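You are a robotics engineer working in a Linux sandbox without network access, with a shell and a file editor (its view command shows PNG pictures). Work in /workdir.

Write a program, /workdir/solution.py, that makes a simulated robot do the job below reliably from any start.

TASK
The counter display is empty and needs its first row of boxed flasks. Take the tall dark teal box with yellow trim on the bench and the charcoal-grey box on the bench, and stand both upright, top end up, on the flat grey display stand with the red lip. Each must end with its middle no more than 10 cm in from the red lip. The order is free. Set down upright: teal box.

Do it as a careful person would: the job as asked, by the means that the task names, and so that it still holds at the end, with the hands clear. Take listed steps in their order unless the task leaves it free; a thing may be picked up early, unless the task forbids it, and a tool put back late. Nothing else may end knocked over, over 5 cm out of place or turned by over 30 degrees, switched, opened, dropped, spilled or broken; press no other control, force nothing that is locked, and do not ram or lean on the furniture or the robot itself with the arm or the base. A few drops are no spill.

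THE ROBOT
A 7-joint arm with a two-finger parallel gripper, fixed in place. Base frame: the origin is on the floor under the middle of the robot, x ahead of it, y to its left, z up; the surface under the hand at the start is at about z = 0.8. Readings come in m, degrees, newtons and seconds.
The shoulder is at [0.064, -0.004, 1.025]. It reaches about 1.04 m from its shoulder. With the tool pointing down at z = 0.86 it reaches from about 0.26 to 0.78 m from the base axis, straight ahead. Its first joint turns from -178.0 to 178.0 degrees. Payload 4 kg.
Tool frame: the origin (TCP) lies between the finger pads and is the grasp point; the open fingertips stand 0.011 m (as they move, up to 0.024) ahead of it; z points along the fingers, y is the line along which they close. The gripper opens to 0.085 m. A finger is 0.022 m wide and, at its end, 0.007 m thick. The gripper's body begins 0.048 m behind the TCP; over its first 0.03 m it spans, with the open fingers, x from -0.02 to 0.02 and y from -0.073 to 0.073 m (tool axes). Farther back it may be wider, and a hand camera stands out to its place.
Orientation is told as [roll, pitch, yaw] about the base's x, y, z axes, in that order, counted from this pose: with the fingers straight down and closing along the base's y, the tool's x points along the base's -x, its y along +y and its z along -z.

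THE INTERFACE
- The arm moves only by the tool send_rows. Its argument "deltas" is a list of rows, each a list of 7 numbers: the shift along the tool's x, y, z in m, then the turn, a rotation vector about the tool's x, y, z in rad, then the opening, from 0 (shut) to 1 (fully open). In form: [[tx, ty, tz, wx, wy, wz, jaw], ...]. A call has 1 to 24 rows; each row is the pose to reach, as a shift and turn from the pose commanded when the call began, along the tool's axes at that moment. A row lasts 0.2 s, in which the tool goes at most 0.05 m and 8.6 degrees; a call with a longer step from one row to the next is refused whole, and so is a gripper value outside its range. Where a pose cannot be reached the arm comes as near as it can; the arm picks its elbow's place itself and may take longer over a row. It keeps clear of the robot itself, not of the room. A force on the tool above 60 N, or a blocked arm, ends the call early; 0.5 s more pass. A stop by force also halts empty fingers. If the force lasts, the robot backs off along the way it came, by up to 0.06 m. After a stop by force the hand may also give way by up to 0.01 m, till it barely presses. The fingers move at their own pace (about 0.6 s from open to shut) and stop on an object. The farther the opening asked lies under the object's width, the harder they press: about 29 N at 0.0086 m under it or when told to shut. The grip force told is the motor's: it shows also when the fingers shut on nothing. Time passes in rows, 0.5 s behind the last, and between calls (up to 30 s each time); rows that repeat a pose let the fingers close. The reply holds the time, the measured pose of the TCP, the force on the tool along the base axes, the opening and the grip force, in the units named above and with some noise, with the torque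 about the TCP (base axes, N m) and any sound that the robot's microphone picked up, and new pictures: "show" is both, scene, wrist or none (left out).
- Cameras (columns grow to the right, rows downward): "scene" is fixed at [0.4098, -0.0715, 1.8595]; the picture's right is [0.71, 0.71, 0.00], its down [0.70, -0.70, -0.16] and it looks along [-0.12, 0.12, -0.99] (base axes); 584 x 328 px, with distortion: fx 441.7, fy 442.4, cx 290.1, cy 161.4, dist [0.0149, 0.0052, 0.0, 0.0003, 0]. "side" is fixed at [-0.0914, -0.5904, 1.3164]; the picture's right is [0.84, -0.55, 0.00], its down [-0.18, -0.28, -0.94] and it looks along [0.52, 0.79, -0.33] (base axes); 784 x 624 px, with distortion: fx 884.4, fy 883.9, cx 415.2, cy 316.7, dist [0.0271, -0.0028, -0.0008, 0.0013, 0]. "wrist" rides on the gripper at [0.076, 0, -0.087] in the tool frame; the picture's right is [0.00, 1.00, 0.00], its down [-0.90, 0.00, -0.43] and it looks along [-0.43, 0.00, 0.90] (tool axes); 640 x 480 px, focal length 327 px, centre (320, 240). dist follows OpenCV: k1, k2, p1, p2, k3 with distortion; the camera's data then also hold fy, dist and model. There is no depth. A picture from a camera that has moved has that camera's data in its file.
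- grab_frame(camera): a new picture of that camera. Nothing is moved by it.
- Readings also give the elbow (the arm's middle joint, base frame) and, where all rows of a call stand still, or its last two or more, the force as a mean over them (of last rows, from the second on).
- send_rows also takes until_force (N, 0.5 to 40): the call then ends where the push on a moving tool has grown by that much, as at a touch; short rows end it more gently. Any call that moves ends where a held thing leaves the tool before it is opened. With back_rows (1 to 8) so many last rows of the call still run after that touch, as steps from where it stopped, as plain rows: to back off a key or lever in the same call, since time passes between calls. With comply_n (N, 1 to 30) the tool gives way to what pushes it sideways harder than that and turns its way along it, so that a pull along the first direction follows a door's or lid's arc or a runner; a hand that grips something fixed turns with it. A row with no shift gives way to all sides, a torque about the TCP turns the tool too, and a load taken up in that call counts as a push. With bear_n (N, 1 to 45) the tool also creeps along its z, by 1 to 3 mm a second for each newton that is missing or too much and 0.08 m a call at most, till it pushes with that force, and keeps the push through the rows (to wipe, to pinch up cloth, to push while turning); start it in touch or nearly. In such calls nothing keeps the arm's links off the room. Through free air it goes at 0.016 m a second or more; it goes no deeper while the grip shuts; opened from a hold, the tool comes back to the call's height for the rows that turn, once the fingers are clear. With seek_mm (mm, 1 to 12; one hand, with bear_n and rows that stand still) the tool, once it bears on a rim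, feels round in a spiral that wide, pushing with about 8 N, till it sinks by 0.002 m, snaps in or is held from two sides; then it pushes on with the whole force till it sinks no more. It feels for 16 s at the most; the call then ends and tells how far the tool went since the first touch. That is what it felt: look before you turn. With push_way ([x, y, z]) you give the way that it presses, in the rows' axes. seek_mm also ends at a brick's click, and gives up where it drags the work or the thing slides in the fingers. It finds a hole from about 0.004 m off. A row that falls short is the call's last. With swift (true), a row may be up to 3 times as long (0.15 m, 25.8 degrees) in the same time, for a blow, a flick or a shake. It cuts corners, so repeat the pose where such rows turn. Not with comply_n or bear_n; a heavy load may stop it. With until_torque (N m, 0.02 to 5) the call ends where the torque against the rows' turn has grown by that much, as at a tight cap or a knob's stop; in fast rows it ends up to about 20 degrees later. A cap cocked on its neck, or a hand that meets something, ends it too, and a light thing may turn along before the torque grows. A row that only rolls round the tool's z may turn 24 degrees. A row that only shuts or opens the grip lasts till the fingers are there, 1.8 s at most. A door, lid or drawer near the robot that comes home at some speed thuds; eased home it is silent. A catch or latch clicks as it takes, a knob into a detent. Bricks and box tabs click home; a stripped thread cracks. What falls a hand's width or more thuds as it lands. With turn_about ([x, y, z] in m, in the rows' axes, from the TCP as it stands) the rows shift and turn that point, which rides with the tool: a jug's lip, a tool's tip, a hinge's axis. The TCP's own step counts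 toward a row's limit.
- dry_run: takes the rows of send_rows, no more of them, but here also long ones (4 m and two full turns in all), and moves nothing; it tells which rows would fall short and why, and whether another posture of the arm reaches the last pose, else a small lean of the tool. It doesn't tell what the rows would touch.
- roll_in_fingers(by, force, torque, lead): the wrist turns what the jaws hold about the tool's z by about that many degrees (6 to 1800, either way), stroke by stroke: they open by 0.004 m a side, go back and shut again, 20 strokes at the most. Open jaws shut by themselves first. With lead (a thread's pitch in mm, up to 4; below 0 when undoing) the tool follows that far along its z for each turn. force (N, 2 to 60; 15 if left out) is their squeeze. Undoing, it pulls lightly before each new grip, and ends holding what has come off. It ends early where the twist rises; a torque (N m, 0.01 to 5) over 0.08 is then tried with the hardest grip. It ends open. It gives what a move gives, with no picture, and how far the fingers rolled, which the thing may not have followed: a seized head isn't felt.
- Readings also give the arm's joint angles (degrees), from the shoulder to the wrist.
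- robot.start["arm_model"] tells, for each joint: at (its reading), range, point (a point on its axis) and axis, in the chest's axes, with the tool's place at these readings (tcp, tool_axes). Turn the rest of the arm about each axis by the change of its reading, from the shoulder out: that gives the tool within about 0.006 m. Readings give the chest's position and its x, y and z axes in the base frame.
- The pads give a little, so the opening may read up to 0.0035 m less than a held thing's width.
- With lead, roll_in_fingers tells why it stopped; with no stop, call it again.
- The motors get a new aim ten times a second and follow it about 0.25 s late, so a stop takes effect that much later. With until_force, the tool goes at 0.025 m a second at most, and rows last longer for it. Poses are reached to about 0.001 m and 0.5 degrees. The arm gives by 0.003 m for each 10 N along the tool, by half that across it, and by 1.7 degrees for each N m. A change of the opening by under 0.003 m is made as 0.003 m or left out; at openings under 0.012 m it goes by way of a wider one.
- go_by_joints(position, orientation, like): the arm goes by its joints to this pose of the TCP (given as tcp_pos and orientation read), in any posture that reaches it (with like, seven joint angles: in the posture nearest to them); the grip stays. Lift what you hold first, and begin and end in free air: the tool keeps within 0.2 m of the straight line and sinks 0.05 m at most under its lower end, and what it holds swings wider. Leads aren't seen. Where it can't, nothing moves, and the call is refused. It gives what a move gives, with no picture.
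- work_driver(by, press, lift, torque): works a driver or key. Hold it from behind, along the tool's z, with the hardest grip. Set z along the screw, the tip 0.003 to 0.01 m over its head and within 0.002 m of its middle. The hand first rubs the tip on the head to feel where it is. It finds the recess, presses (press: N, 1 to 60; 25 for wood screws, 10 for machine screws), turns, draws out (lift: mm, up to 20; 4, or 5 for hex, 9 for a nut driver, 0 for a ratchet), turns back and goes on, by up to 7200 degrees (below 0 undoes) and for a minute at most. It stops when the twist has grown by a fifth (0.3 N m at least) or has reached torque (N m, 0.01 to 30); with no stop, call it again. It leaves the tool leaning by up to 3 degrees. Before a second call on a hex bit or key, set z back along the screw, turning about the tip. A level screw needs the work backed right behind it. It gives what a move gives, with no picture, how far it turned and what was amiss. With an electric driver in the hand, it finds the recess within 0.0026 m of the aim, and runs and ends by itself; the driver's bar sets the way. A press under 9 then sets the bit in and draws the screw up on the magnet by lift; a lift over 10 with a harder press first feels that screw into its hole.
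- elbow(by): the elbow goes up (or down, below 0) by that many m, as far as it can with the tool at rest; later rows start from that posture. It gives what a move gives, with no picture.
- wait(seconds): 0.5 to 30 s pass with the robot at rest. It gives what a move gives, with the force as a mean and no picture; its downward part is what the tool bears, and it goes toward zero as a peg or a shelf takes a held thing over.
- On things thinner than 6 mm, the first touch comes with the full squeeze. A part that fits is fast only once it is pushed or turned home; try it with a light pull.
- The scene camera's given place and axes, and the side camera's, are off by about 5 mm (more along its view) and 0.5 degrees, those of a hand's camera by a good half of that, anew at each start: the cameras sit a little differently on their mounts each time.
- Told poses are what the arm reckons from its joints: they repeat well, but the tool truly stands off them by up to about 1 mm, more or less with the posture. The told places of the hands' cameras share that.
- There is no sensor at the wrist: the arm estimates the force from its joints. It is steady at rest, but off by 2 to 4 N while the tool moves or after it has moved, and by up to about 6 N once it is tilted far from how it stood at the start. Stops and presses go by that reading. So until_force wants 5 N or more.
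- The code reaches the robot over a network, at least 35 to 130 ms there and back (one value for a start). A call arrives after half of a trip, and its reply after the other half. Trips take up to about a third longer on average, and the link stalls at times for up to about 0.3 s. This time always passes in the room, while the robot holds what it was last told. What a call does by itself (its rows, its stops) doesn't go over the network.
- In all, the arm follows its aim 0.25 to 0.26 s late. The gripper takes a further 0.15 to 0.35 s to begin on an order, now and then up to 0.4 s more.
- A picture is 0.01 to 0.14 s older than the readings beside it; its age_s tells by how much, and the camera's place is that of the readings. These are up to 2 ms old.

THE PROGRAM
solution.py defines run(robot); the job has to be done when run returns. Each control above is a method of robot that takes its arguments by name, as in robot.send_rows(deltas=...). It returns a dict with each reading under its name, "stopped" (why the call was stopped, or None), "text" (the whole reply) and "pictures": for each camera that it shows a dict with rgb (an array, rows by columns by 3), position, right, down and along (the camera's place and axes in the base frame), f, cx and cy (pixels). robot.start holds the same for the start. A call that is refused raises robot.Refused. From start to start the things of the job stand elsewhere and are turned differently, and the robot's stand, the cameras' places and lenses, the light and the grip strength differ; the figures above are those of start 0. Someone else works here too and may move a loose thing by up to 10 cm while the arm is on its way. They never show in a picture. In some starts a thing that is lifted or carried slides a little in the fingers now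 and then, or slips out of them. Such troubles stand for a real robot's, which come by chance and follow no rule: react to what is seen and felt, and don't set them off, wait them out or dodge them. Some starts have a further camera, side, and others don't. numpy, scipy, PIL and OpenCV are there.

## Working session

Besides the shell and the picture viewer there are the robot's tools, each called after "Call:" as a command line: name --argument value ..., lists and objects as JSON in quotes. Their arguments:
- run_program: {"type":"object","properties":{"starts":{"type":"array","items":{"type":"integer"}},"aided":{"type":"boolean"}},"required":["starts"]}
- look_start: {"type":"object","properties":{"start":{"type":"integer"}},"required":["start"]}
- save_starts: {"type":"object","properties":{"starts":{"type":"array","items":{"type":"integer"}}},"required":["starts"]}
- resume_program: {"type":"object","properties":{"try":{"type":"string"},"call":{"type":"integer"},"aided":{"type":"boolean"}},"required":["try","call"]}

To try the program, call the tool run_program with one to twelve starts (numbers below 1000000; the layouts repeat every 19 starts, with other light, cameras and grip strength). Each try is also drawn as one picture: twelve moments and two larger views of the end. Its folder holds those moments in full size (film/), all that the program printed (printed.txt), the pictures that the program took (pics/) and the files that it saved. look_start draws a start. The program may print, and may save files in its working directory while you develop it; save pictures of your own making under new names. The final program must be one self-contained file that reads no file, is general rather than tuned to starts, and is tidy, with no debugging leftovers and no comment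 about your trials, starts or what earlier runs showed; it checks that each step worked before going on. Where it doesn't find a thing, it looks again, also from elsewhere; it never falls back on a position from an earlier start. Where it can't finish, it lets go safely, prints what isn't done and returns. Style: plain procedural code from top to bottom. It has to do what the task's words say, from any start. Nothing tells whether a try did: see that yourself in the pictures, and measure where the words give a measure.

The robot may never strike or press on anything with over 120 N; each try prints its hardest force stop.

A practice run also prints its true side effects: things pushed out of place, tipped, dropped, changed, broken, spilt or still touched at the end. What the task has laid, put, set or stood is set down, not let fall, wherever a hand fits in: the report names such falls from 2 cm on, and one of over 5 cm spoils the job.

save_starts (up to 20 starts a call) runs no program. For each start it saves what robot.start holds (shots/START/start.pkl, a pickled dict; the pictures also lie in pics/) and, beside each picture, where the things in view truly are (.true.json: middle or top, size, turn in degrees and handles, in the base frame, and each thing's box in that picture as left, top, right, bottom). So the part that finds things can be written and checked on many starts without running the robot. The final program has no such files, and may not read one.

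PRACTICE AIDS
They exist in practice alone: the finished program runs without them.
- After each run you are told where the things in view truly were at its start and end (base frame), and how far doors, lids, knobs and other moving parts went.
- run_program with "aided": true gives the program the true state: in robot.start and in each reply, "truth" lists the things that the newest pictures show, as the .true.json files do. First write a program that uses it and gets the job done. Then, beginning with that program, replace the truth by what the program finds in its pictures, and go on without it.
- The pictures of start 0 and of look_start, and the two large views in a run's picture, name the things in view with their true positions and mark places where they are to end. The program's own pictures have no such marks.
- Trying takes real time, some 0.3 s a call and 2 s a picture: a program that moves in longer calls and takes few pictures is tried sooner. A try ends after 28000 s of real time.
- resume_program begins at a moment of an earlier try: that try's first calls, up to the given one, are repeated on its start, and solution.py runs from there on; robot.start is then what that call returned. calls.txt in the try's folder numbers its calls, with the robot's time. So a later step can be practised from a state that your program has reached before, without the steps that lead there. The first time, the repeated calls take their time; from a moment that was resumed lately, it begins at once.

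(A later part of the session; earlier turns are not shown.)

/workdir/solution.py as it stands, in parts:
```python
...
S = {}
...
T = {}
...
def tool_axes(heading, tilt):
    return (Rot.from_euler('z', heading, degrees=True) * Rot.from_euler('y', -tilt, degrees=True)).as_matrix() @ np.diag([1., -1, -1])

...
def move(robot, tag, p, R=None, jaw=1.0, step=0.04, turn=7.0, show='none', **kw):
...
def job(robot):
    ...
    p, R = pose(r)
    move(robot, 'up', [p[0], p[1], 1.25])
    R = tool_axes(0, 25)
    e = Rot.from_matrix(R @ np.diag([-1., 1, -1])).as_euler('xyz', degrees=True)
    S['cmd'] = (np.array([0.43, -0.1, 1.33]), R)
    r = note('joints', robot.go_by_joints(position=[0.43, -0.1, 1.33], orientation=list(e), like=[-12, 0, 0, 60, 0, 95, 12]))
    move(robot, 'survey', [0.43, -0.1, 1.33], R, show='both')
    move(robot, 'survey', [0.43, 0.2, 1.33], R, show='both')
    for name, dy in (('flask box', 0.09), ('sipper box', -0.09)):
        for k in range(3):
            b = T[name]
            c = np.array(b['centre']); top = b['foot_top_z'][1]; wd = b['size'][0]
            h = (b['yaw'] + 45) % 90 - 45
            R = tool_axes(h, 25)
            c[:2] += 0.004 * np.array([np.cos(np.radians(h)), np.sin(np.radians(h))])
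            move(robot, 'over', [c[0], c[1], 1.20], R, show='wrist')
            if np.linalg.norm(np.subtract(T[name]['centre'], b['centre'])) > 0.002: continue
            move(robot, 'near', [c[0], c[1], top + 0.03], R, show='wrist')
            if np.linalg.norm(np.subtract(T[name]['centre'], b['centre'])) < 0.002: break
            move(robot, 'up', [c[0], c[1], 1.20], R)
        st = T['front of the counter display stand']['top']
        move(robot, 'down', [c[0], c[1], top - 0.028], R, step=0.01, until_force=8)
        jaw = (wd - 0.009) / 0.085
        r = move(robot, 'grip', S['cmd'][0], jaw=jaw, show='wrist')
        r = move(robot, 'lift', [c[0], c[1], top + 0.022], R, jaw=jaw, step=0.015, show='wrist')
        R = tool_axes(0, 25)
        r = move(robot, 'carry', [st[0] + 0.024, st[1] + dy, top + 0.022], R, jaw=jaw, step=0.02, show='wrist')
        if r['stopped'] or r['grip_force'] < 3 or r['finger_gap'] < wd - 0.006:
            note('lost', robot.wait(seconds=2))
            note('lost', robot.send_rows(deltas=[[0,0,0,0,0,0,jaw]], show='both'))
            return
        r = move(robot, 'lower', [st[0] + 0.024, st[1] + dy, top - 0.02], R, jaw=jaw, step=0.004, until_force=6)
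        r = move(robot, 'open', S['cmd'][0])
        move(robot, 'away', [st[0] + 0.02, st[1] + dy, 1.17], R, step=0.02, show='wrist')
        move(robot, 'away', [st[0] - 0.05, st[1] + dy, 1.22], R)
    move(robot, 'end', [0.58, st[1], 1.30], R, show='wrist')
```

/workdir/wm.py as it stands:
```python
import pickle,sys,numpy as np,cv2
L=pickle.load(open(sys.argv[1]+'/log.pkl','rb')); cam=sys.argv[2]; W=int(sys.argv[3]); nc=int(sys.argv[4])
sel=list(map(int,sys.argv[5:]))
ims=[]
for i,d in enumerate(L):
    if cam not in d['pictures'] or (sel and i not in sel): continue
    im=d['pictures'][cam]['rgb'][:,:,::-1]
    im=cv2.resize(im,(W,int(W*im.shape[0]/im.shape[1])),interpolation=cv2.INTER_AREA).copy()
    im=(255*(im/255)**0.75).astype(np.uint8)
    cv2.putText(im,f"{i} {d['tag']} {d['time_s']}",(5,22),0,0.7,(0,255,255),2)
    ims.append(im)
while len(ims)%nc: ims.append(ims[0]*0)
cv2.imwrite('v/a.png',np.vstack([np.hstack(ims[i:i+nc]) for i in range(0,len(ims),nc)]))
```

```bash
cd /workdir; for s in 1 5 6 9 10; do echo == $s; cat runs/003_start$s/out.txt | grep -vE '^(start|up|joints|survey|away)' ; done
```

```text
== 1
over 15.4 [0.4837, 0.2491, 1.1995] err [-0.3 -0.9 -0.5] [0.1, 25.1, -179.9] F [2.6, 0.2, 0.1] gap 0.0853 0.0 [ 18  12 -29  72  24  80 -46] [] [([0.48, 0.25, 0.953], -90.0, 0), ([0.335, -0.108, 0.93], -177.0, 0)]
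near 16.4 [0.4843, 0.2488, 1.1365] err [ 0.3 -1.2  0.5] [0.1, 25.1, -179.9] F [3.1, -0.8, 0.5] gap 0.0853 0.1 [ 18  12 -29  84  25  69 -50] [] [([0.48, 0.25, 0.953], -90.0, 0), ([0.335, -0.108, 0.93], -177.0, 0)]
down 19.2 [0.4849, 0.2499, 1.0804] err [ 0.9 -0.1  2.4] [-0.1, 25.1, -180.0] F [2.1, 0.5, 6.4] gap 0.0855 0.5 [ 18  13 -28  92  27  60 -54] [] 
grip 20.4 [0.4841, 0.2499, 1.0827] err [ 0.1 -0.1  4.7] [-0.2, 24.8, -179.9] F [0.9, 1.3, 11.0] gap 0.082 32.6 [ 18  13 -28  92  26  60 -54] ['mean force: [1.62, 0.63, 8.62]'] [([0.48, 0.25, 0.953], -90.0, 0), ([0.335, -0.108, 0.93], -177.0, 0)]
lift 22.6 [0.4837, 0.25, 1.1282] err [-0.3  0.   0.2] [0.1, 25.0, -179.8] F [1.9, 0.4, -2.4] gap 0.0788 36.7 [ 18  12 -28  85  25  68 -51] [] [([0.483, 0.25, 0.996], -90.0, 1), ([0.335, -0.108, 0.93], -177.0, 0)]
carry 24.9 [0.6576, 0.2399, 1.1278] err [ 0.6 -0.1 -0.2] [0.0, 25.1, -179.9] F [3.6, 1.8, -3.0] gap 0.0788 36.2 [ 16  32 -23  56  27  74 -36] [] [([0.657, 0.24, 0.995], -90.0, 1), ([0.335, -0.108, 0.93], -177.0, 0)]
lower 26.9 [0.6568, 0.2399, 1.1113] err [0. 0. 0.] [0.0, 25.1, -179.9] F [0.4, -0.2, -0.1] gap 0.0788 35.0 [ 16  32 -23  59  27  71 -38] ["stopped in row 7: the force on the tool changed by as much as was asked; the commanded pose now lies on the row's line, as far along as the tool got"] 
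open 27.9 [0.6569, 0.2398, 1.1116] err [ 0.1 -0.1  0.3] [0.0, 25.1, -179.9] F [0.8, -1.4, 0.4] gap 0.0853 0.0 [ 16  32 -23  59  27  71 -38] ['mean force: [0.74, -0.9, 0.55]'] 
over 33.1 [0.3382, -0.1074, 1.1996] err [-0.8  0.4 -0.4] [-0.1, 25.1, -177.0] F [2.4, 0.2, 1.5] gap 0.0853 0.0 [-12 -18  15  98  -8  78  31] [] [([0.662, 0.24, 0.975], -90.0, 0), ([0.335, -0.108, 0.93], -177.0, 0)]
near 34.3 [0.3389, -0.107, 1.0902] err [-0.1  0.8  0.2] [-0.1, 25.0, -177.0] F [2.6, 1.3, 3.8] gap 0.0853 0.0 [-13 -18  16 118 -10  59  36] [] [([0.662, 0.24, 0.975], -90.0, 0), ([0.335, -0.108, 0.93], -177.0, 0)]
down 37.2 [0.3382, -0.1075, 1.0319] err [-0.8  0.3 -0.1] [-0.1, 25.0, -177.1] F [1.1, -0.1, 3.0] gap 0.0853 0.0 [-12 -16  19 127 -12  48  41] [] 
grip 39.0 [0.3393, -0.1085, 1.0387] err [ 0.3 -0.7  6.7] [0.1, 25.2, -177.0] F [-0.6, 2.5, 12.7] gap 0.0725 33.8 [-12 -16  19 126 -12  49  40] ['mean force: [0.19, 1.12, 9.85]'] [([0.662, 0.24, 0.975], -90.0, 0), ([0.336, -0.109, 0.93], -177.0, 0)]
lift 40.4 [0.3385, -0.1076, 1.0825] err [-0.5  0.2  0.5] [0.0, 24.8, -177.0] F [2.0, 1.9, -2.2] gap 0.0715 22.0 [-13 -18  17 119 -10  58  36] [] [([0.662, 0.24, 0.975], -90.0, 0), ([0.335, -0.108, 0.974], -177.0, 1)]
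carry 43.5 [0.5638, 0.0113, 1.0823] err [0. 0. 0.] [0.3, 24.9, -179.1] F [2.3, -0.5, 1.9] gap 0.0655 0.1 [-1 10 -3 95  2 51 -2] ['stopped in row 13: the held thing left the tool; the commanded pose is now the measured one'] [([0.662, 0.24, 0.975], -90.0, 0), ([0.506, -0.014, 0.93], -178.0, 1)]
lost 46.1 [0.5635, 0.0111, 1.082] err [-0.3 -0.2 -0.3] [0.3, 25.0, -179.1] F [2.2, -0.5, 2.4] gap 0.0655 0.0 [-1 10 -3 95  1 51 -2] ['mean force: [2.47, -0.47, 2.27]'] 
lost 46.9 [0.5635, 0.0111, 1.082] err [-0.3 -0.2 -0.3] [0.3, 25.0, -179.1] F [2.5, -0.5, 2.4] gap 0.0655 0.1 [-1 10 -3 95  1 51 -2] ['mean force: [2.47, -0.48, 2.29]'] [([0.662, 0.24, 0.975], -90.0, 0), ([0.508, -0.013, 0.93], -178.0, 0)]
== 5
over 14.8 [0.4839, 0.1997, 1.2006] err [-0.1 -0.3  0.6] [0.1, 25.0, 179.9] F [1.0, -0.4, -1.3] gap 0.0853 0.0 [ 16   7 -21  77  18  77 -38] [] [([0.48, 0.2, 0.953], -90.0, 0), ([0.37, -0.176, 0.93], 170.0, 0)]
near 15.8 [0.4843, 0.1993, 1.137] err [ 0.3 -0.7  1. ] [0.1, 25.1, 179.9] F [-0.1, -0.6, -0.5] gap 0.0853 0.1 [ 16   7 -21  89  19  66 -41] [] [([0.48, 0.2, 0.953], -90.0, 0), ([0.37, -0.176, 0.93], 170.0, 0)]
down 18.7 [0.4845, 0.2002, 1.0801] err [0.5 0.2 2.1] [0.1, 25.0, 180.0] F [0.6, -1.1, 3.6] gap 0.0855 0.1 [ 12   8 -25  97  22  56 -46] [] 
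grip 19.9 [0.4842, 0.2002, 1.0821] err [0.2 0.2 4.1] [-0.1, 24.6, 180.0] F [-1.0, -1.5, 6.7] gap 0.0825 28.0 [ 12   8 -25  97  22  57 -45] ['mean force: [-0.49, -1.65, 6.07]'] [([0.48, 0.2, 0.953], -90.0, 0), ([0.37, -0.176, 0.93], 170.0, 0)]
lift 21.4 [0.4841, 0.1998, 1.1288] err [0. 0. 0.] [-0.1, 24.7, 180.0] F [0.7, -1.9, -2.3] gap 0.0707 0.0 [ 12   7 -25  90  19  65 -42] ['stopped in row 4: the held thing left the tool; the commanded pose is now the measured one'] [([0.484, 0.198, 0.953], -92.0, 0), ([0.37, -0.176, 0.93], 170.0, 0)]
carry 23.9 [0.6572, 0.1899, 1.1286] err [ 0.2 -0.1  0.6] [-0.1, 25.1, 179.9] F [0.1, -0.9, -0.3] gap 0.0707 0.1 [ 11  28 -21  61  22  70 -31] [] [([0.484, 0.198, 0.953], -92.0, 0), ([0.37, -0.176, 0.93], 170.0, 0)]
lost 26.5 [0.6568, 0.1897, 1.1285] err [-0.2 -0.3  0.5] [-0.1, 25.1, 179.9] F [0.1, -0.5, -0.7] gap 0.0707 0.1 [ 11  28 -21  62  22  70 -31] ['mean force: [0.05, -0.5, -0.68]'] 
lost 27.2 [0.6568, 0.1897, 1.1285] err [-0.2 -0.3  0.5] [-0.1, 25.1, 179.9] F [0.0, -0.5, -0.6] gap 0.0707 0.0 [ 11  28 -21  62  22  70 -31] ['mean force: [0.05, -0.49, -0.69]'] [([0.484, 0.198, 0.953], -92.0, 0), ([0.37, -0.176, 0.93], 170.0, 0)]
== 6
over 12.5 [0.4338, 0.2495, 1.1999] err [-0.2 -0.5 -0.1] [0.2, 25.0, -180.0] F [-1.1, 2.4, 0.4] gap 0.0851 0.0 [ 29   6 -19  78  21  80 -48] [] [([0.43, 0.25, 0.953], -90.0, 0), ([0.395, 0.017, 0.93], -26.0, 0)]
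near 14.2 [0.4336, 0.2506, 1.1364] err [-0.4  0.6  0.4] [0.1, 24.9, 180.0] F [-0.5, 0.7, 0.0] gap 0.0851 0.0 [ 29   6 -19  89  22  69 -52] [] [([0.43, 0.25, 0.953], -90.0, 0), ([0.395, 0.017, 0.93], -26.0, 0)]
down 17.1 [0.4348, 0.2493, 1.0801] err [ 0.8 -0.7  2.1] [0.3, 24.9, -179.9] F [-0.4, -0.4, 4.7] gap 0.0851 0.5 [ 29   7 -19  98  24  60 -57] [] 
grip 18.3 [0.4338, 0.25, 1.0823] err [-0.2  0.   4.3] [-0.2, 24.8, 180.0] F [-1.3, -0.3, 6.3] gap 0.0819 31.2 [ 29   7 -19  98  23  60 -56] ['mean force: [-0.89, -0.65, 6.15]'] [([0.43, 0.25, 0.953], -90.0, 0), ([0.395, 0.017, 0.93], -26.0, 0)]
lift 20.2 [0.4343, 0.2502, 1.1285] err [0.3 0.2 0.5] [0.0, 24.8, -179.9] F [-1.2, 0.1, -2.7] gap 0.0788 24.6 [ 29   6 -19  91  22  68 -52] [] [([0.433, 0.25, 0.997], -90.0, 1), ([0.395, 0.017, 0.93], -26.0, 0)]
carry 22.7 [0.6074, 0.2404, 1.1279] err [ 0.4  0.4 -0.1] [0.1, 25.4, -179.9] F [-1.5, 0.8, -2.7] gap 0.0788 24.0 [ 22  24 -14  67  21  69 -37] [] [([0.607, 0.24, 0.996], -90.0, 2), ([0.395, 0.017, 0.93], -26.0, 0)]
lower 24.9 [0.6072, 0.2401, 1.1077] err [0. 0. 0.] [0.0, 25.2, 180.0] F [-0.5, 1.7, -1.9] gap 0.0788 23.5 [ 21  24 -14  71  21  66 -38] ["stopped in row 8: the force on the tool changed by as much as was asked; the commanded pose now lies on the row's line, as far along as the tool got"] 
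open 25.9 [0.6072, 0.2403, 1.1079] err [0.  0.2 0.2] [-0.1, 25.2, 180.0] F [-0.6, 1.6, 0.5] gap 0.0851 0.1 [ 21  24 -14  71  21  66 -38] ['mean force: [-0.64, 1.52, -0.16]'] 
over 30.7 [0.3983, 0.0151, 1.2] err [-0.3 -0.1  0. ] [0.2, 24.7, 153.9] F [-0.8, 1.6, 1.2] gap 0.0851 0.1 [ 12 -10  -4  93  16  80 -43] [] [([0.611, 0.24, 0.975], -90.0, 0), ([0.395, 0.017, 0.93], -26.0, 0)]
near 31.9 [0.399, 0.0154, 1.0903] err [0.4 0.2 0.3] [0.4, 24.8, 154.0] F [-2.3, 0.9, 1.1] gap 0.0851 0.1 [ 11 -10  -6 112  18  60 -50] [] [([0.611, 0.24, 0.975], -90.0, 0), ([0.395, 0.017, 0.93], -26.0, 0)]
down 34.8 [0.3982, 0.0154, 1.0327] err [-0.4  0.2  0.7] [0.3, 24.7, 153.9] F [-1.1, 0.4, 1.1] gap 0.0851 0.2 [ 10  -7  -7 121  21  50 -55] [] 
grip 36.7 [0.3987, 0.0154, 1.0379] err [0.1 0.2 5.9] [-0.2, 25.0, 153.9] F [-3.9, -0.2, 11.3] gap 0.0735 26.8 [ 10  -8  -6 121  21  50 -54] ['mean force: [-2.75, -0.01, 7.94]'] [([0.611, 0.24, 0.975], -90.0, 0), ([0.396, 0.017, 0.93], -26.0, 0)]
lift 38.3 [0.3986, 0.0158, 1.0825] err [0.  0.6 0.5] [0.2, 24.9, 154.0] F [-1.1, 1.0, -2.1] gap 0.0721 17.9 [ 11 -10  -6 114  19  59 -50] [] [([0.611, 0.24, 0.975], -90.0, 0), ([0.396, 0.017, 0.974], -26.0, 0)]
carry 41.0 [0.6074, 0.0606, 1.0839] err [0.4 0.6 1.9] [-0.1, 25.3, 179.9] F [-1.2, 0.6, 0.7] gap 0.0731 0.1 [  6  16  -3  87   6  53 -11] [] [([0.611, 0.24, 0.975], -90.0, 0), ([0.61, 0.061, 0.953], 0.0, 1)]
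lost 43.6 [0.6064, 0.0601, 1.0826] err [-0.6  0.1  0.6] [0.0, 25.1, 179.9] F [-1.0, 0.9, 0.5] gap 0.0721 18.2 [  6  16  -3  87   6  53 -11] ['mean force: [-0.9, 1.01, 0.68]'] 
lost 44.4 [0.6064, 0.0601, 1.0826] err [-0.6  0.1  0.6] [0.0, 25.1, 179.9] F [-0.7, 1.0, 0.5] gap 0.0721 17.8 [  6  16  -3  87   6  53 -11] ['mean force: [-0.89, 0.95, 0.61]'] [([0.611, 0.24, 0.975], -90.0, 0), ([0.608, 0.061, 0.952], 0.0, 0)]
== 9
over 14.3 [0.5341, 0.15, 1.2005] err [0.1 0.  0.5] [0.0, 25.0, -179.8] F [-0.4, 1.1, -1.1] gap 0.0853 0.1 [  5  10 -23  73  15  75 -28] [] [([0.53, 0.15, 0.953], -90.0, 0), ([0.534, -0.082, 0.93], 81.0, 0)]
near 15.3 [0.5339, 0.1505, 1.1359] err [-0.1  0.5 -0.1] [0.1, 24.9, -179.9] F [1.3, 0.2, -1.2] gap 0.0853 0.0 [  5  10 -22  85  16  64 -31] [] [([0.53, 0.15, 0.953], -90.0, 0), ([0.534, -0.082, 0.93], 81.0, 0)]
down 18.2 [0.5342, 0.1499, 1.0805] err [ 0.2 -0.1  2.5] [0.2, 25.0, -179.7] F [0.9, -0.9, 2.9] gap 0.0853 0.5 [  6  11 -22  94  18  54 -34] [] 
grip 19.4 [0.5336, 0.1503, 1.0822] err [-0.4  0.3  4.2] [0.2, 24.9, -179.7] F [1.0, -0.7, 4.5] gap 0.083 19.9 [  6  11 -22  94  18  55 -34] ['mean force: [1.17, -0.74, 3.69]'] [([0.53, 0.15, 0.953], -90.0, 0), ([0.534, -0.082, 0.93], 81.0, 0)]
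lift 21.3 [0.5336, 0.1507, 1.1284] err [-0.4  0.7  0.4] [-0.2, 24.9, -179.8] F [0.5, -0.4, -4.5] gap 0.0789 20.5 [  5  10 -22  87  16  62 -31] [] [([0.533, 0.152, 0.996], -90.0, 1), ([0.534, -0.082, 0.93], 81.0, 0)]
carry 23.8 [0.707, 0.1399, 1.1277] err [-0.  -0.1 -0.3] [-0.1, 25.0, -179.8] F [1.0, 0.5, -4.3] gap 0.0789 20.0 [  7  33 -18  53  19  72 -22] [] [([0.707, 0.141, 0.995], -90.0, 1), ([0.534, -0.082, 0.93], 81.0, 0)]
lower 26.1 [0.7068, 0.1403, 1.108] err [0. 0. 0.] [-0.2, 25.0, -179.8] F [0.9, 0.8, -2.9] gap 0.0789 20.0 [  6  33 -18  57  19  68 -23] ["stopped in row 8: the force on the tool changed by as much as was asked; the commanded pose now lies on the row's line, as far along as the tool got"] 
open 27.1 [0.7069, 0.1403, 1.1082] err [0.1 0.  0.2] [-0.1, 25.0, -179.8] F [0.6, 0.5, -0.5] gap 0.0853 0.0 [  6  33 -18  57  19  68 -23] ['mean force: [0.63, 0.68, -1.2]'] 
over 31.9 [0.5368, -0.0814, 1.2007] err [-1.2  1.2  0.7] [0.2, 25.2, 170.9] F [1.7, 0.5, -1.4] gap 0.0853 0.0 [-19   6 -10  78   1  72   0] [] [([0.71, 0.142, 0.975], -90.0, 0), ([0.534, -0.082, 0.93], 81.0, 0)]
near 33.3 [0.5366, -0.0816, 1.0906] err [-1.4  1.   0.6] [0.3, 25.1, 170.9] F [0.2, 0.7, -1.0] gap 0.0853 0.1 [-18   7 -10  97   2  52  -1] [] [([0.71, 0.142, 0.975], -90.0, 0), ([0.534, -0.082, 0.93], 81.0, 0)]
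down 36.2 [0.5367, -0.0816, 1.032] err [-1.3  1.   0. ] [0.3, 25.1, 171.0] F [0.2, -1.4, 1.0] gap 0.0853 0.0 [-18   9  -9 105   3  41  -2] [] 
grip 38.0 [0.5373, -0.0822, 1.0386] err [-0.7  0.4  6.6] [0.3, 25.2, 171.0] F [-2.0, -0.2, 8.6] gap 0.0734 19.2 [-18   9  -9 104   3  42  -2] ['mean force: [-0.96, -0.91, 5.69]'] [([0.71, 0.142, 0.975], -90.0, 0), ([0.535, -0.082, 0.93], 81.0, 0)]
lift 39.9 [0.5368, -0.0815, 1.0825] err [-1.2  1.1  0.5] [0.2, 24.9, 170.9] F [-0.3, 0.2, -3.5] gap 0.0728 19.8 [-18   7  -9  98   2  50  -1] [] [([0.71, 0.142, 0.975], -90.0, 0), ([0.537, -0.081, 0.948], 81.0, 0)]
carry 42.5 [0.7058, -0.0396, 1.0828] err [-1.2  0.4  0.8] [0.2, 25.1, 179.7] F [-2.2, 0.0, -3.7] gap 0.0728 20.0 [-12  30 -13  66   7  60  -1] [] [([0.71, 0.142, 0.975], -90.0, 0), ([0.653, -0.039, 0.963], 90.0, 26)]
lower 45.5 [0.7067, -0.0403, 1.0466] err [0. 0. 0.] [0.0, 25.3, 179.6] F [-0.2, -0.3, -3.5] gap 0.0728 19.8 [-12  30 -13  72   7  53  -1] ["stopped in row 11: the force on the tool changed by as much as was asked; the commanded pose now lies on the row's line, as far along as the tool got"] 
open 46.7 [0.7066, -0.0401, 1.0471] err [-0.1  0.2  0.5] [0.3, 24.9, 179.8] F [0.7, -1.0, -1.6] gap 0.0853 0.1 [-11  31 -12  71   7  54  -1] ['mean force: [0.01, -0.74, -2.14]'] 
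end 52.0 [0.5809, 0.0495, 1.2998] err [ 0.9 -0.5 -0.2] [0.2, 24.5, -179.8] F [1.0, -0.1, -1.6] gap 0.0853 0.0 [  0  17 -14  44   9  95  -9] [] [([0.71, 0.142, 0.975], -90.0, 0), ([0.688, -0.037, 0.868], 90.0, 94)]
== 10
over 13.0 [0.4841, 0.2503, 1.2008] err [0.1 0.3 0.8] [0.0, 25.0, -179.9] F [-0.8, 0.4, 0.5] gap 0.0851 0.0 [ 21  12 -26  72  23  80 -46] [] [([0.48, 0.25, 0.953], -90.0, 0), ([0.374, 0.235, 0.93], -173.0, 0)]
near 13.9 [0.4837, 0.2496, 1.1365] err [-0.3 -0.4  0.5] [0.1, 25.1, -179.9] F [-0.5, 1.8, -0.6] gap 0.0851 0.1 [ 20  11 -25  84  24  69 -49] [] [([0.48, 0.25, 0.953], -90.0, 0), ([0.374, 0.235, 0.93], -173.0, 0)]
down 16.8 [0.4844, 0.2503, 1.0802] err [0.4 0.3 2.2] [0.0, 25.0, -179.9] F [-0.4, 1.6, 4.0] gap 0.0858 1.0 [ 18  13 -27  92  27  60 -55] [] 
grip 18.0 [0.4838, 0.2502, 1.0825] err [-0.2  0.2  4.5] [-0.2, 24.6, -180.0] F [-1.4, 0.1, 7.5] gap 0.0815 33.8 [ 18  13 -27  92  26  61 -54] ['mean force: [-1.28, 0.64, 6.51]'] [([0.48, 0.25, 0.953], -90.0, 0), ([0.374, 0.235, 0.93], -173.0, 0)]
lift 19.9 [0.4839, 0.2497, 1.1282] err [-0.1 -0.3  0.2] [-0.3, 25.0, 180.0] F [-0.1, 0.5, -3.4] gap 0.0794 36.3 [ 18  12 -28  85  24  68 -50] [] [([0.482, 0.249, 0.971], -90.0, 0), ([0.374, 0.235, 0.93], -173.0, 0)]
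carry 22.2 [0.6575, 0.2394, 1.1283] err [ 0.5 -0.6  0.3] [0.1, 24.3, 179.9] F [-2.4, 2.5, -4.0] gap 0.0794 37.5 [ 16  32 -23  54  26  75 -36] [] [([0.6, 0.239, 0.986], -90.0, 22), ([0.374, 0.235, 0.93], -173.0, 0)]
lower 25.1 [0.6577, 0.2395, 1.094] err [0. 0. 0.] [0.2, 24.8, 179.9] F [-0.7, 1.5, -2.3] gap 0.0794 37.2 [ 16  32 -22  62  27  68 -38] ["stopped in row 11: the force on the tool changed by as much as was asked; the commanded pose now lies on the row's line, as far along as the tool got"] 
open 26.4 [0.6571, 0.2404, 1.0942] err [-0.6  0.9  0.2] [0.2, 24.8, 179.9] F [0.1, 1.1, -0.4] gap 0.0851 0.0 [ 16  32 -22  62  27  68 -39] ['mean force: [-0.2, 1.22, -0.95]', 'heard: thud'] 
over 30.7 [0.3768, 0.2345, 1.1987] err [-1.2 -1.  -1.3] [-0.2, 25.3, -172.9] F [0.0, 1.5, 1.0] gap 0.0851 0.0 [ 19  -3 -27  87  14  76 -40] [] [([0.67, 0.24, 0.87], -90.0, 93), ([0.374, 0.235, 0.93], -173.0, 0)]
near 31.8 [0.3764, 0.2353, 1.0888] err [-1.6 -0.2 -1.2] [-0.2, 25.2, -172.8] F [-0.7, 1.7, 0.4] gap 0.0851 0.1 [ 20  -2 -28 106  18  58 -48] [] [([0.67, 0.24, 0.87], -90.0, 93), ([0.374, 0.235, 0.93], -173.0, 0)]
down 34.7 [0.3774, 0.236, 1.031] err [-0.6  0.5 -1. ] [-0.2, 25.1, -172.8] F [-0.3, -0.4, -0.7] gap 0.0851 0.0 [ 20   1 -29 114  23  48 -55] [] 
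grip 36.5 [0.3777, 0.2362, 1.0385] err [-0.3  0.7  6.5] [-0.4, 25.5, -172.8] F [-1.6, -1.3, 12.7] gap 0.0724 28.7 [ 20   1 -29 113  23  48 -54] ['mean force: [-1.52, -0.95, 9.67]'] [([0.67, 0.24, 0.87], -90.0, 93), ([0.375, 0.236, 0.93], -173.0, 0)]
lift 37.9 [0.377, 0.2348, 1.0812] err [-1.  -0.7 -0.8] [-0.2, 25.1, -172.8] F [-0.6, 2.4, -2.4] gap 0.0721 20.9 [ 20  -2 -28 107  18  56 -48] [] [([0.67, 0.24, 0.87], -90.0, 93), ([0.374, 0.234, 0.972], -173.0, 1)]
carry 42.2 [0.6568, 0.0599, 1.0813] err [-0.2 -0.1 -0.7] [-0.2, 25.1, -179.8] F [0.7, 2.2, -2.9] gap 0.0721 21.7 [ -3  23 -15  77  12  56 -14] [] [([0.696, 0.228, 0.869], -83.0, 93), ([0.637, 0.061, 0.97], -180.0, 9)]
lower 43.9 [0.6571, 0.0607, 1.0697] err [0. 0. 0.] [-0.1, 25.1, -179.8] F [-1.2, 0.7, -1.5] gap 0.0721 20.7 [ -3  24 -15  79  12  54 -15] ["stopped in row 6: the force on the tool changed by as much as was asked; the commanded pose now lies on the row's line, as far along as the tool got"] 
open 45.0 [0.6571, 0.0608, 1.0698] err [0.  0.1 0.1] [-0.1, 25.1, -179.8] F [-1.3, 0.9, 0.7] gap 0.0851 0.1 [ -3  24 -15  79  12  54 -15] ['mean force: [-1.28, 0.8, 0.04]'] 
end 49.3 [0.5791, 0.1491, 1.3002] err [-0.9 -0.9  0.2] [-0.1, 25.1, 179.8] F [0.2, 1.9, -0.2] gap 0.0851 0.2 [ 13  21 -16  38  17  98 -22] [] [([0.696, 0.228, 0.869], -83.0, 93), ([0.626, 0.063, 0.952], 180.0, 0)]
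```

```bash
cd /workdir; python3 wm.py runs/003_start10 wrist 400 5; cat > t2.py <<'E'
import pickle,numpy as np,cv2,json
def proj(p,X):
    X=np.atleast_2d(X)-p['position']; z=X@p['along']; x=X@p['right']/z; y=X@p['down']/z
    if 'dist' in p:
        k1,k2,p1,p2,k3=p['dist']; r=x*x+y*y; g=1+k1*r+k2*r*r+k3*r**3
        x,y=x*g+2*p1*x*y+p2*(r+2*x*x),y*g+p1*(r+2*y*y)+2*p2*x*y
    return np.c_[p['cx']+p['f']*x,p['cy']+p.get('fy',p['f'])*y]
ims=[]
for s,c in((0,'side'),(4,'side'),(5,'side'),(14,'side')):
    d=pickle.load(open(f'shots/{s}/start.pkl','rb')); p=d['pictures'][c]
    st=[t for t in json.load(open(f'shots/{s}/pics/000_scene.true.json'))['things'] if t['name'].startswith('front of')][0]['top']
    sy=1 if s==5 else -1
    u=proj(p,[st[0]-0.05,st[1]+sy*0.2,0.82])[0]
    k=8
    M=np.array([[k,0,240-k*u[0]],[0,k,300-k*u[1]]])
    im=cv2.warpAffine(p['rgb'][:,:,::-1],M,(480,600),flags=cv2.INTER_CUBIC)
    for z in(0.8,0.81,0.82,0.83,0.84):
        v=proj(p,[st[0]-0.051,st[1]+sy*0.2,z])[0]; v=M@[*v,1]
        cv2.circle(im,tuple(v.astype(int)),3,(0,255,0),-1)
    ims.append(im)
cv2.imwrite('v/b.png',np.hstack(ims))
E
python3 t2.py
```

```text
(no output)
```

View /workdir/v/a.png

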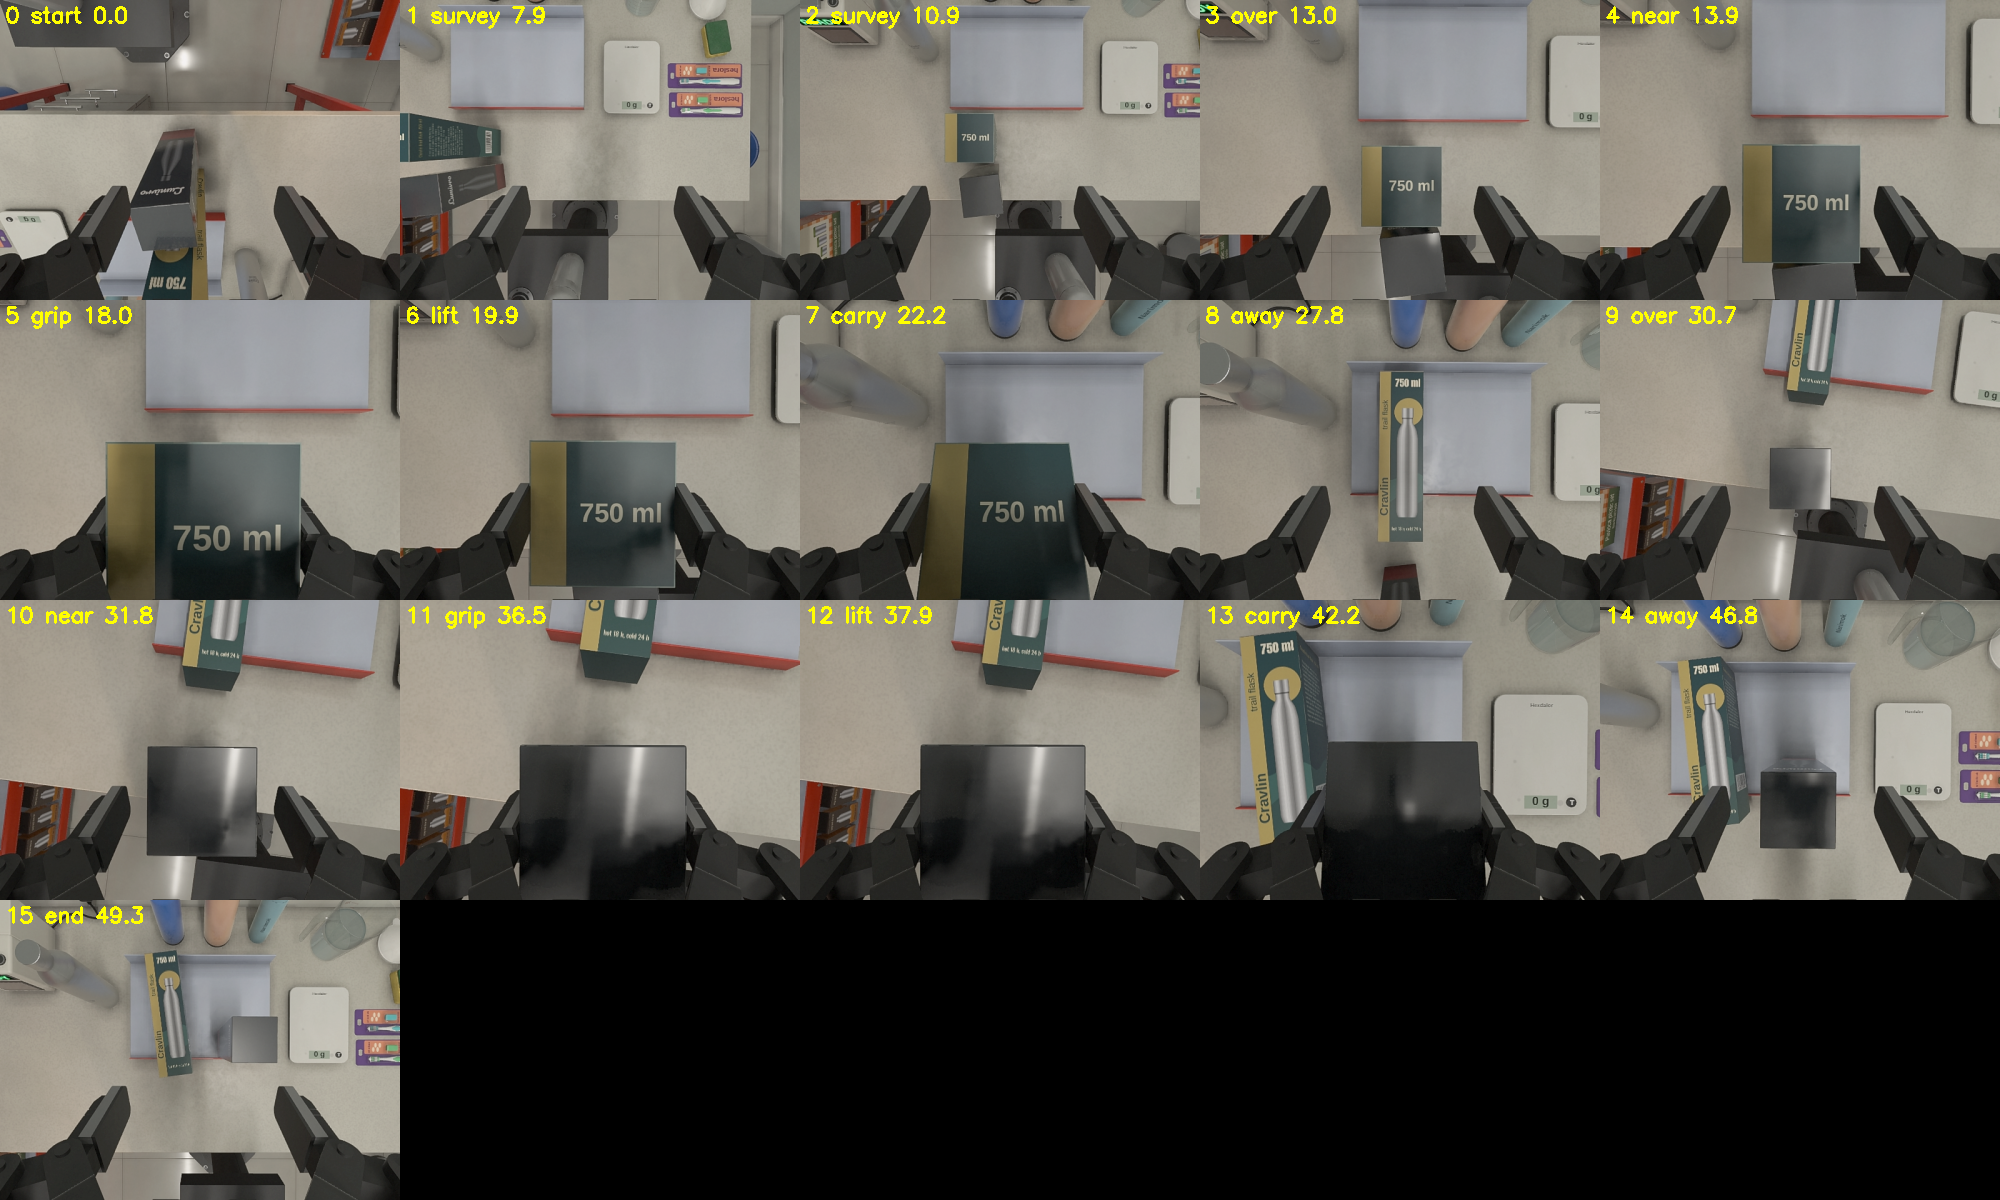

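View /workdir/v/b.png

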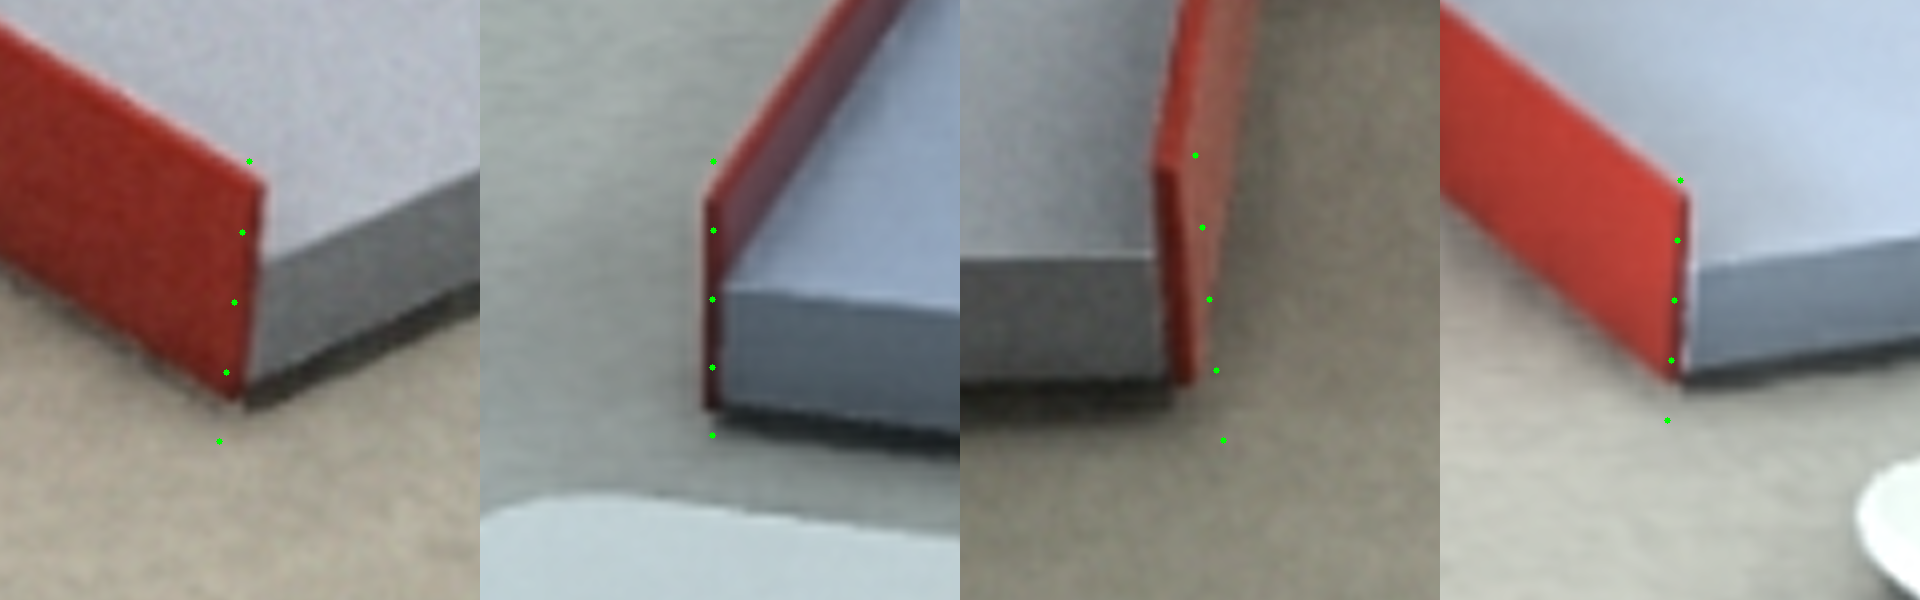

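```bash
cd /workdir; python3 - <<'E'
s=open('solution.py').read()
i=s.index("    for name, dy in")
s=s[:i]+'''    for name, dy in (('flask box', 0.09), ('sipper box', -0.09)):
      for attempt in range(3):
        for k in range(3):
            b = T[name]
            c = np.array(b['centre']); top = b['foot_top_z'][1]; wd = b['size'][0]
            if b['tilt'] > 3: return
            h = (b['yaw'] + 45) % 90 - 45
            R = tool_axes(h, TILT)
            c[:2] += 0.006 * np.array([np.cos(np.radians(h)), np.sin(np.radians(h))])
            move(robot, 'over', [c[0], c[1], 1.20], R, show='wrist')
            if np.linalg.norm(np.subtract(T[name]['centre'], b['centre'])) > 0.002: continue
            move(robot, 'near', [c[0], c[1], top + 0.03], R, show='wrist')
            if np.linalg.norm(np.subtract(T[name]['centre'], b['centre'])) < 0.002: break
            move(robot, 'up', [c[0], c[1], 1.20], R)
        st = T['front of the counter display stand']['top']
        move(robot, 'down', [c[0], c[1], top - 0.026], R, step=0.01, until_force=8)
        jaw = (wd - 0.009) / 0.085
        r = move(robot, 'grip', S['cmd'][0], jaw=jaw)
        r = move(robot, 'grip', S['cmd'][0], jaw=jaw, show='wrist')
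        z = r['tcp_pos'][2]; off = z - T[name]['centre'][2]; z -= top - 0.8 - b['size'][2]
        R1 = tool_axes(0, TILT)
        ok = True
        for tag, p, RR, step in (('lift', [c[0], c[1], r['tcp_pos'][2] + 0.012], R, 0.015), ('carry', [st[0] - 0.105, st[1] + dy, z + 0.012], R1, 0.02),
                     ('rise', [st[0] - 0.105, st[1] + dy, z + 0.044], R1, 0.02), ('cross', [st[0] + 0.022, st[1] + dy, z + 0.044], R1, 0.03)):
            r = move(robot, tag, p, RR, jaw=jaw, step=step, show='wrist')
            if r['stopped'] or r['grip_force'] < 3 or r['tcp_pos'][2] - T[name]['centre'][2] > off + 0.006:
                ok = False
                for k in range(2):
                    r = move(robot, 'lost', S['cmd'][0], jaw=jaw, show='wrist')
                break
        p = S['cmd'][0]
        if r['grip_force'] > 3:
            r = move(robot, 'lower', p - [0, 0, 0.05], jaw=jaw, step=0.004, until_force=6)
        r = move(robot, 'open', S['cmd'][0])
        move(robot, 'away', [p[0], p[1], 1.17], step=0.02, show='wrist')
        if ok: break
    move(robot, 'end', [0.58, st[1], 1.30], R1, show='wrist')
TILT = 25
'''
open('solution.py','w').write(s)
E
```

```text
(no output)
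```

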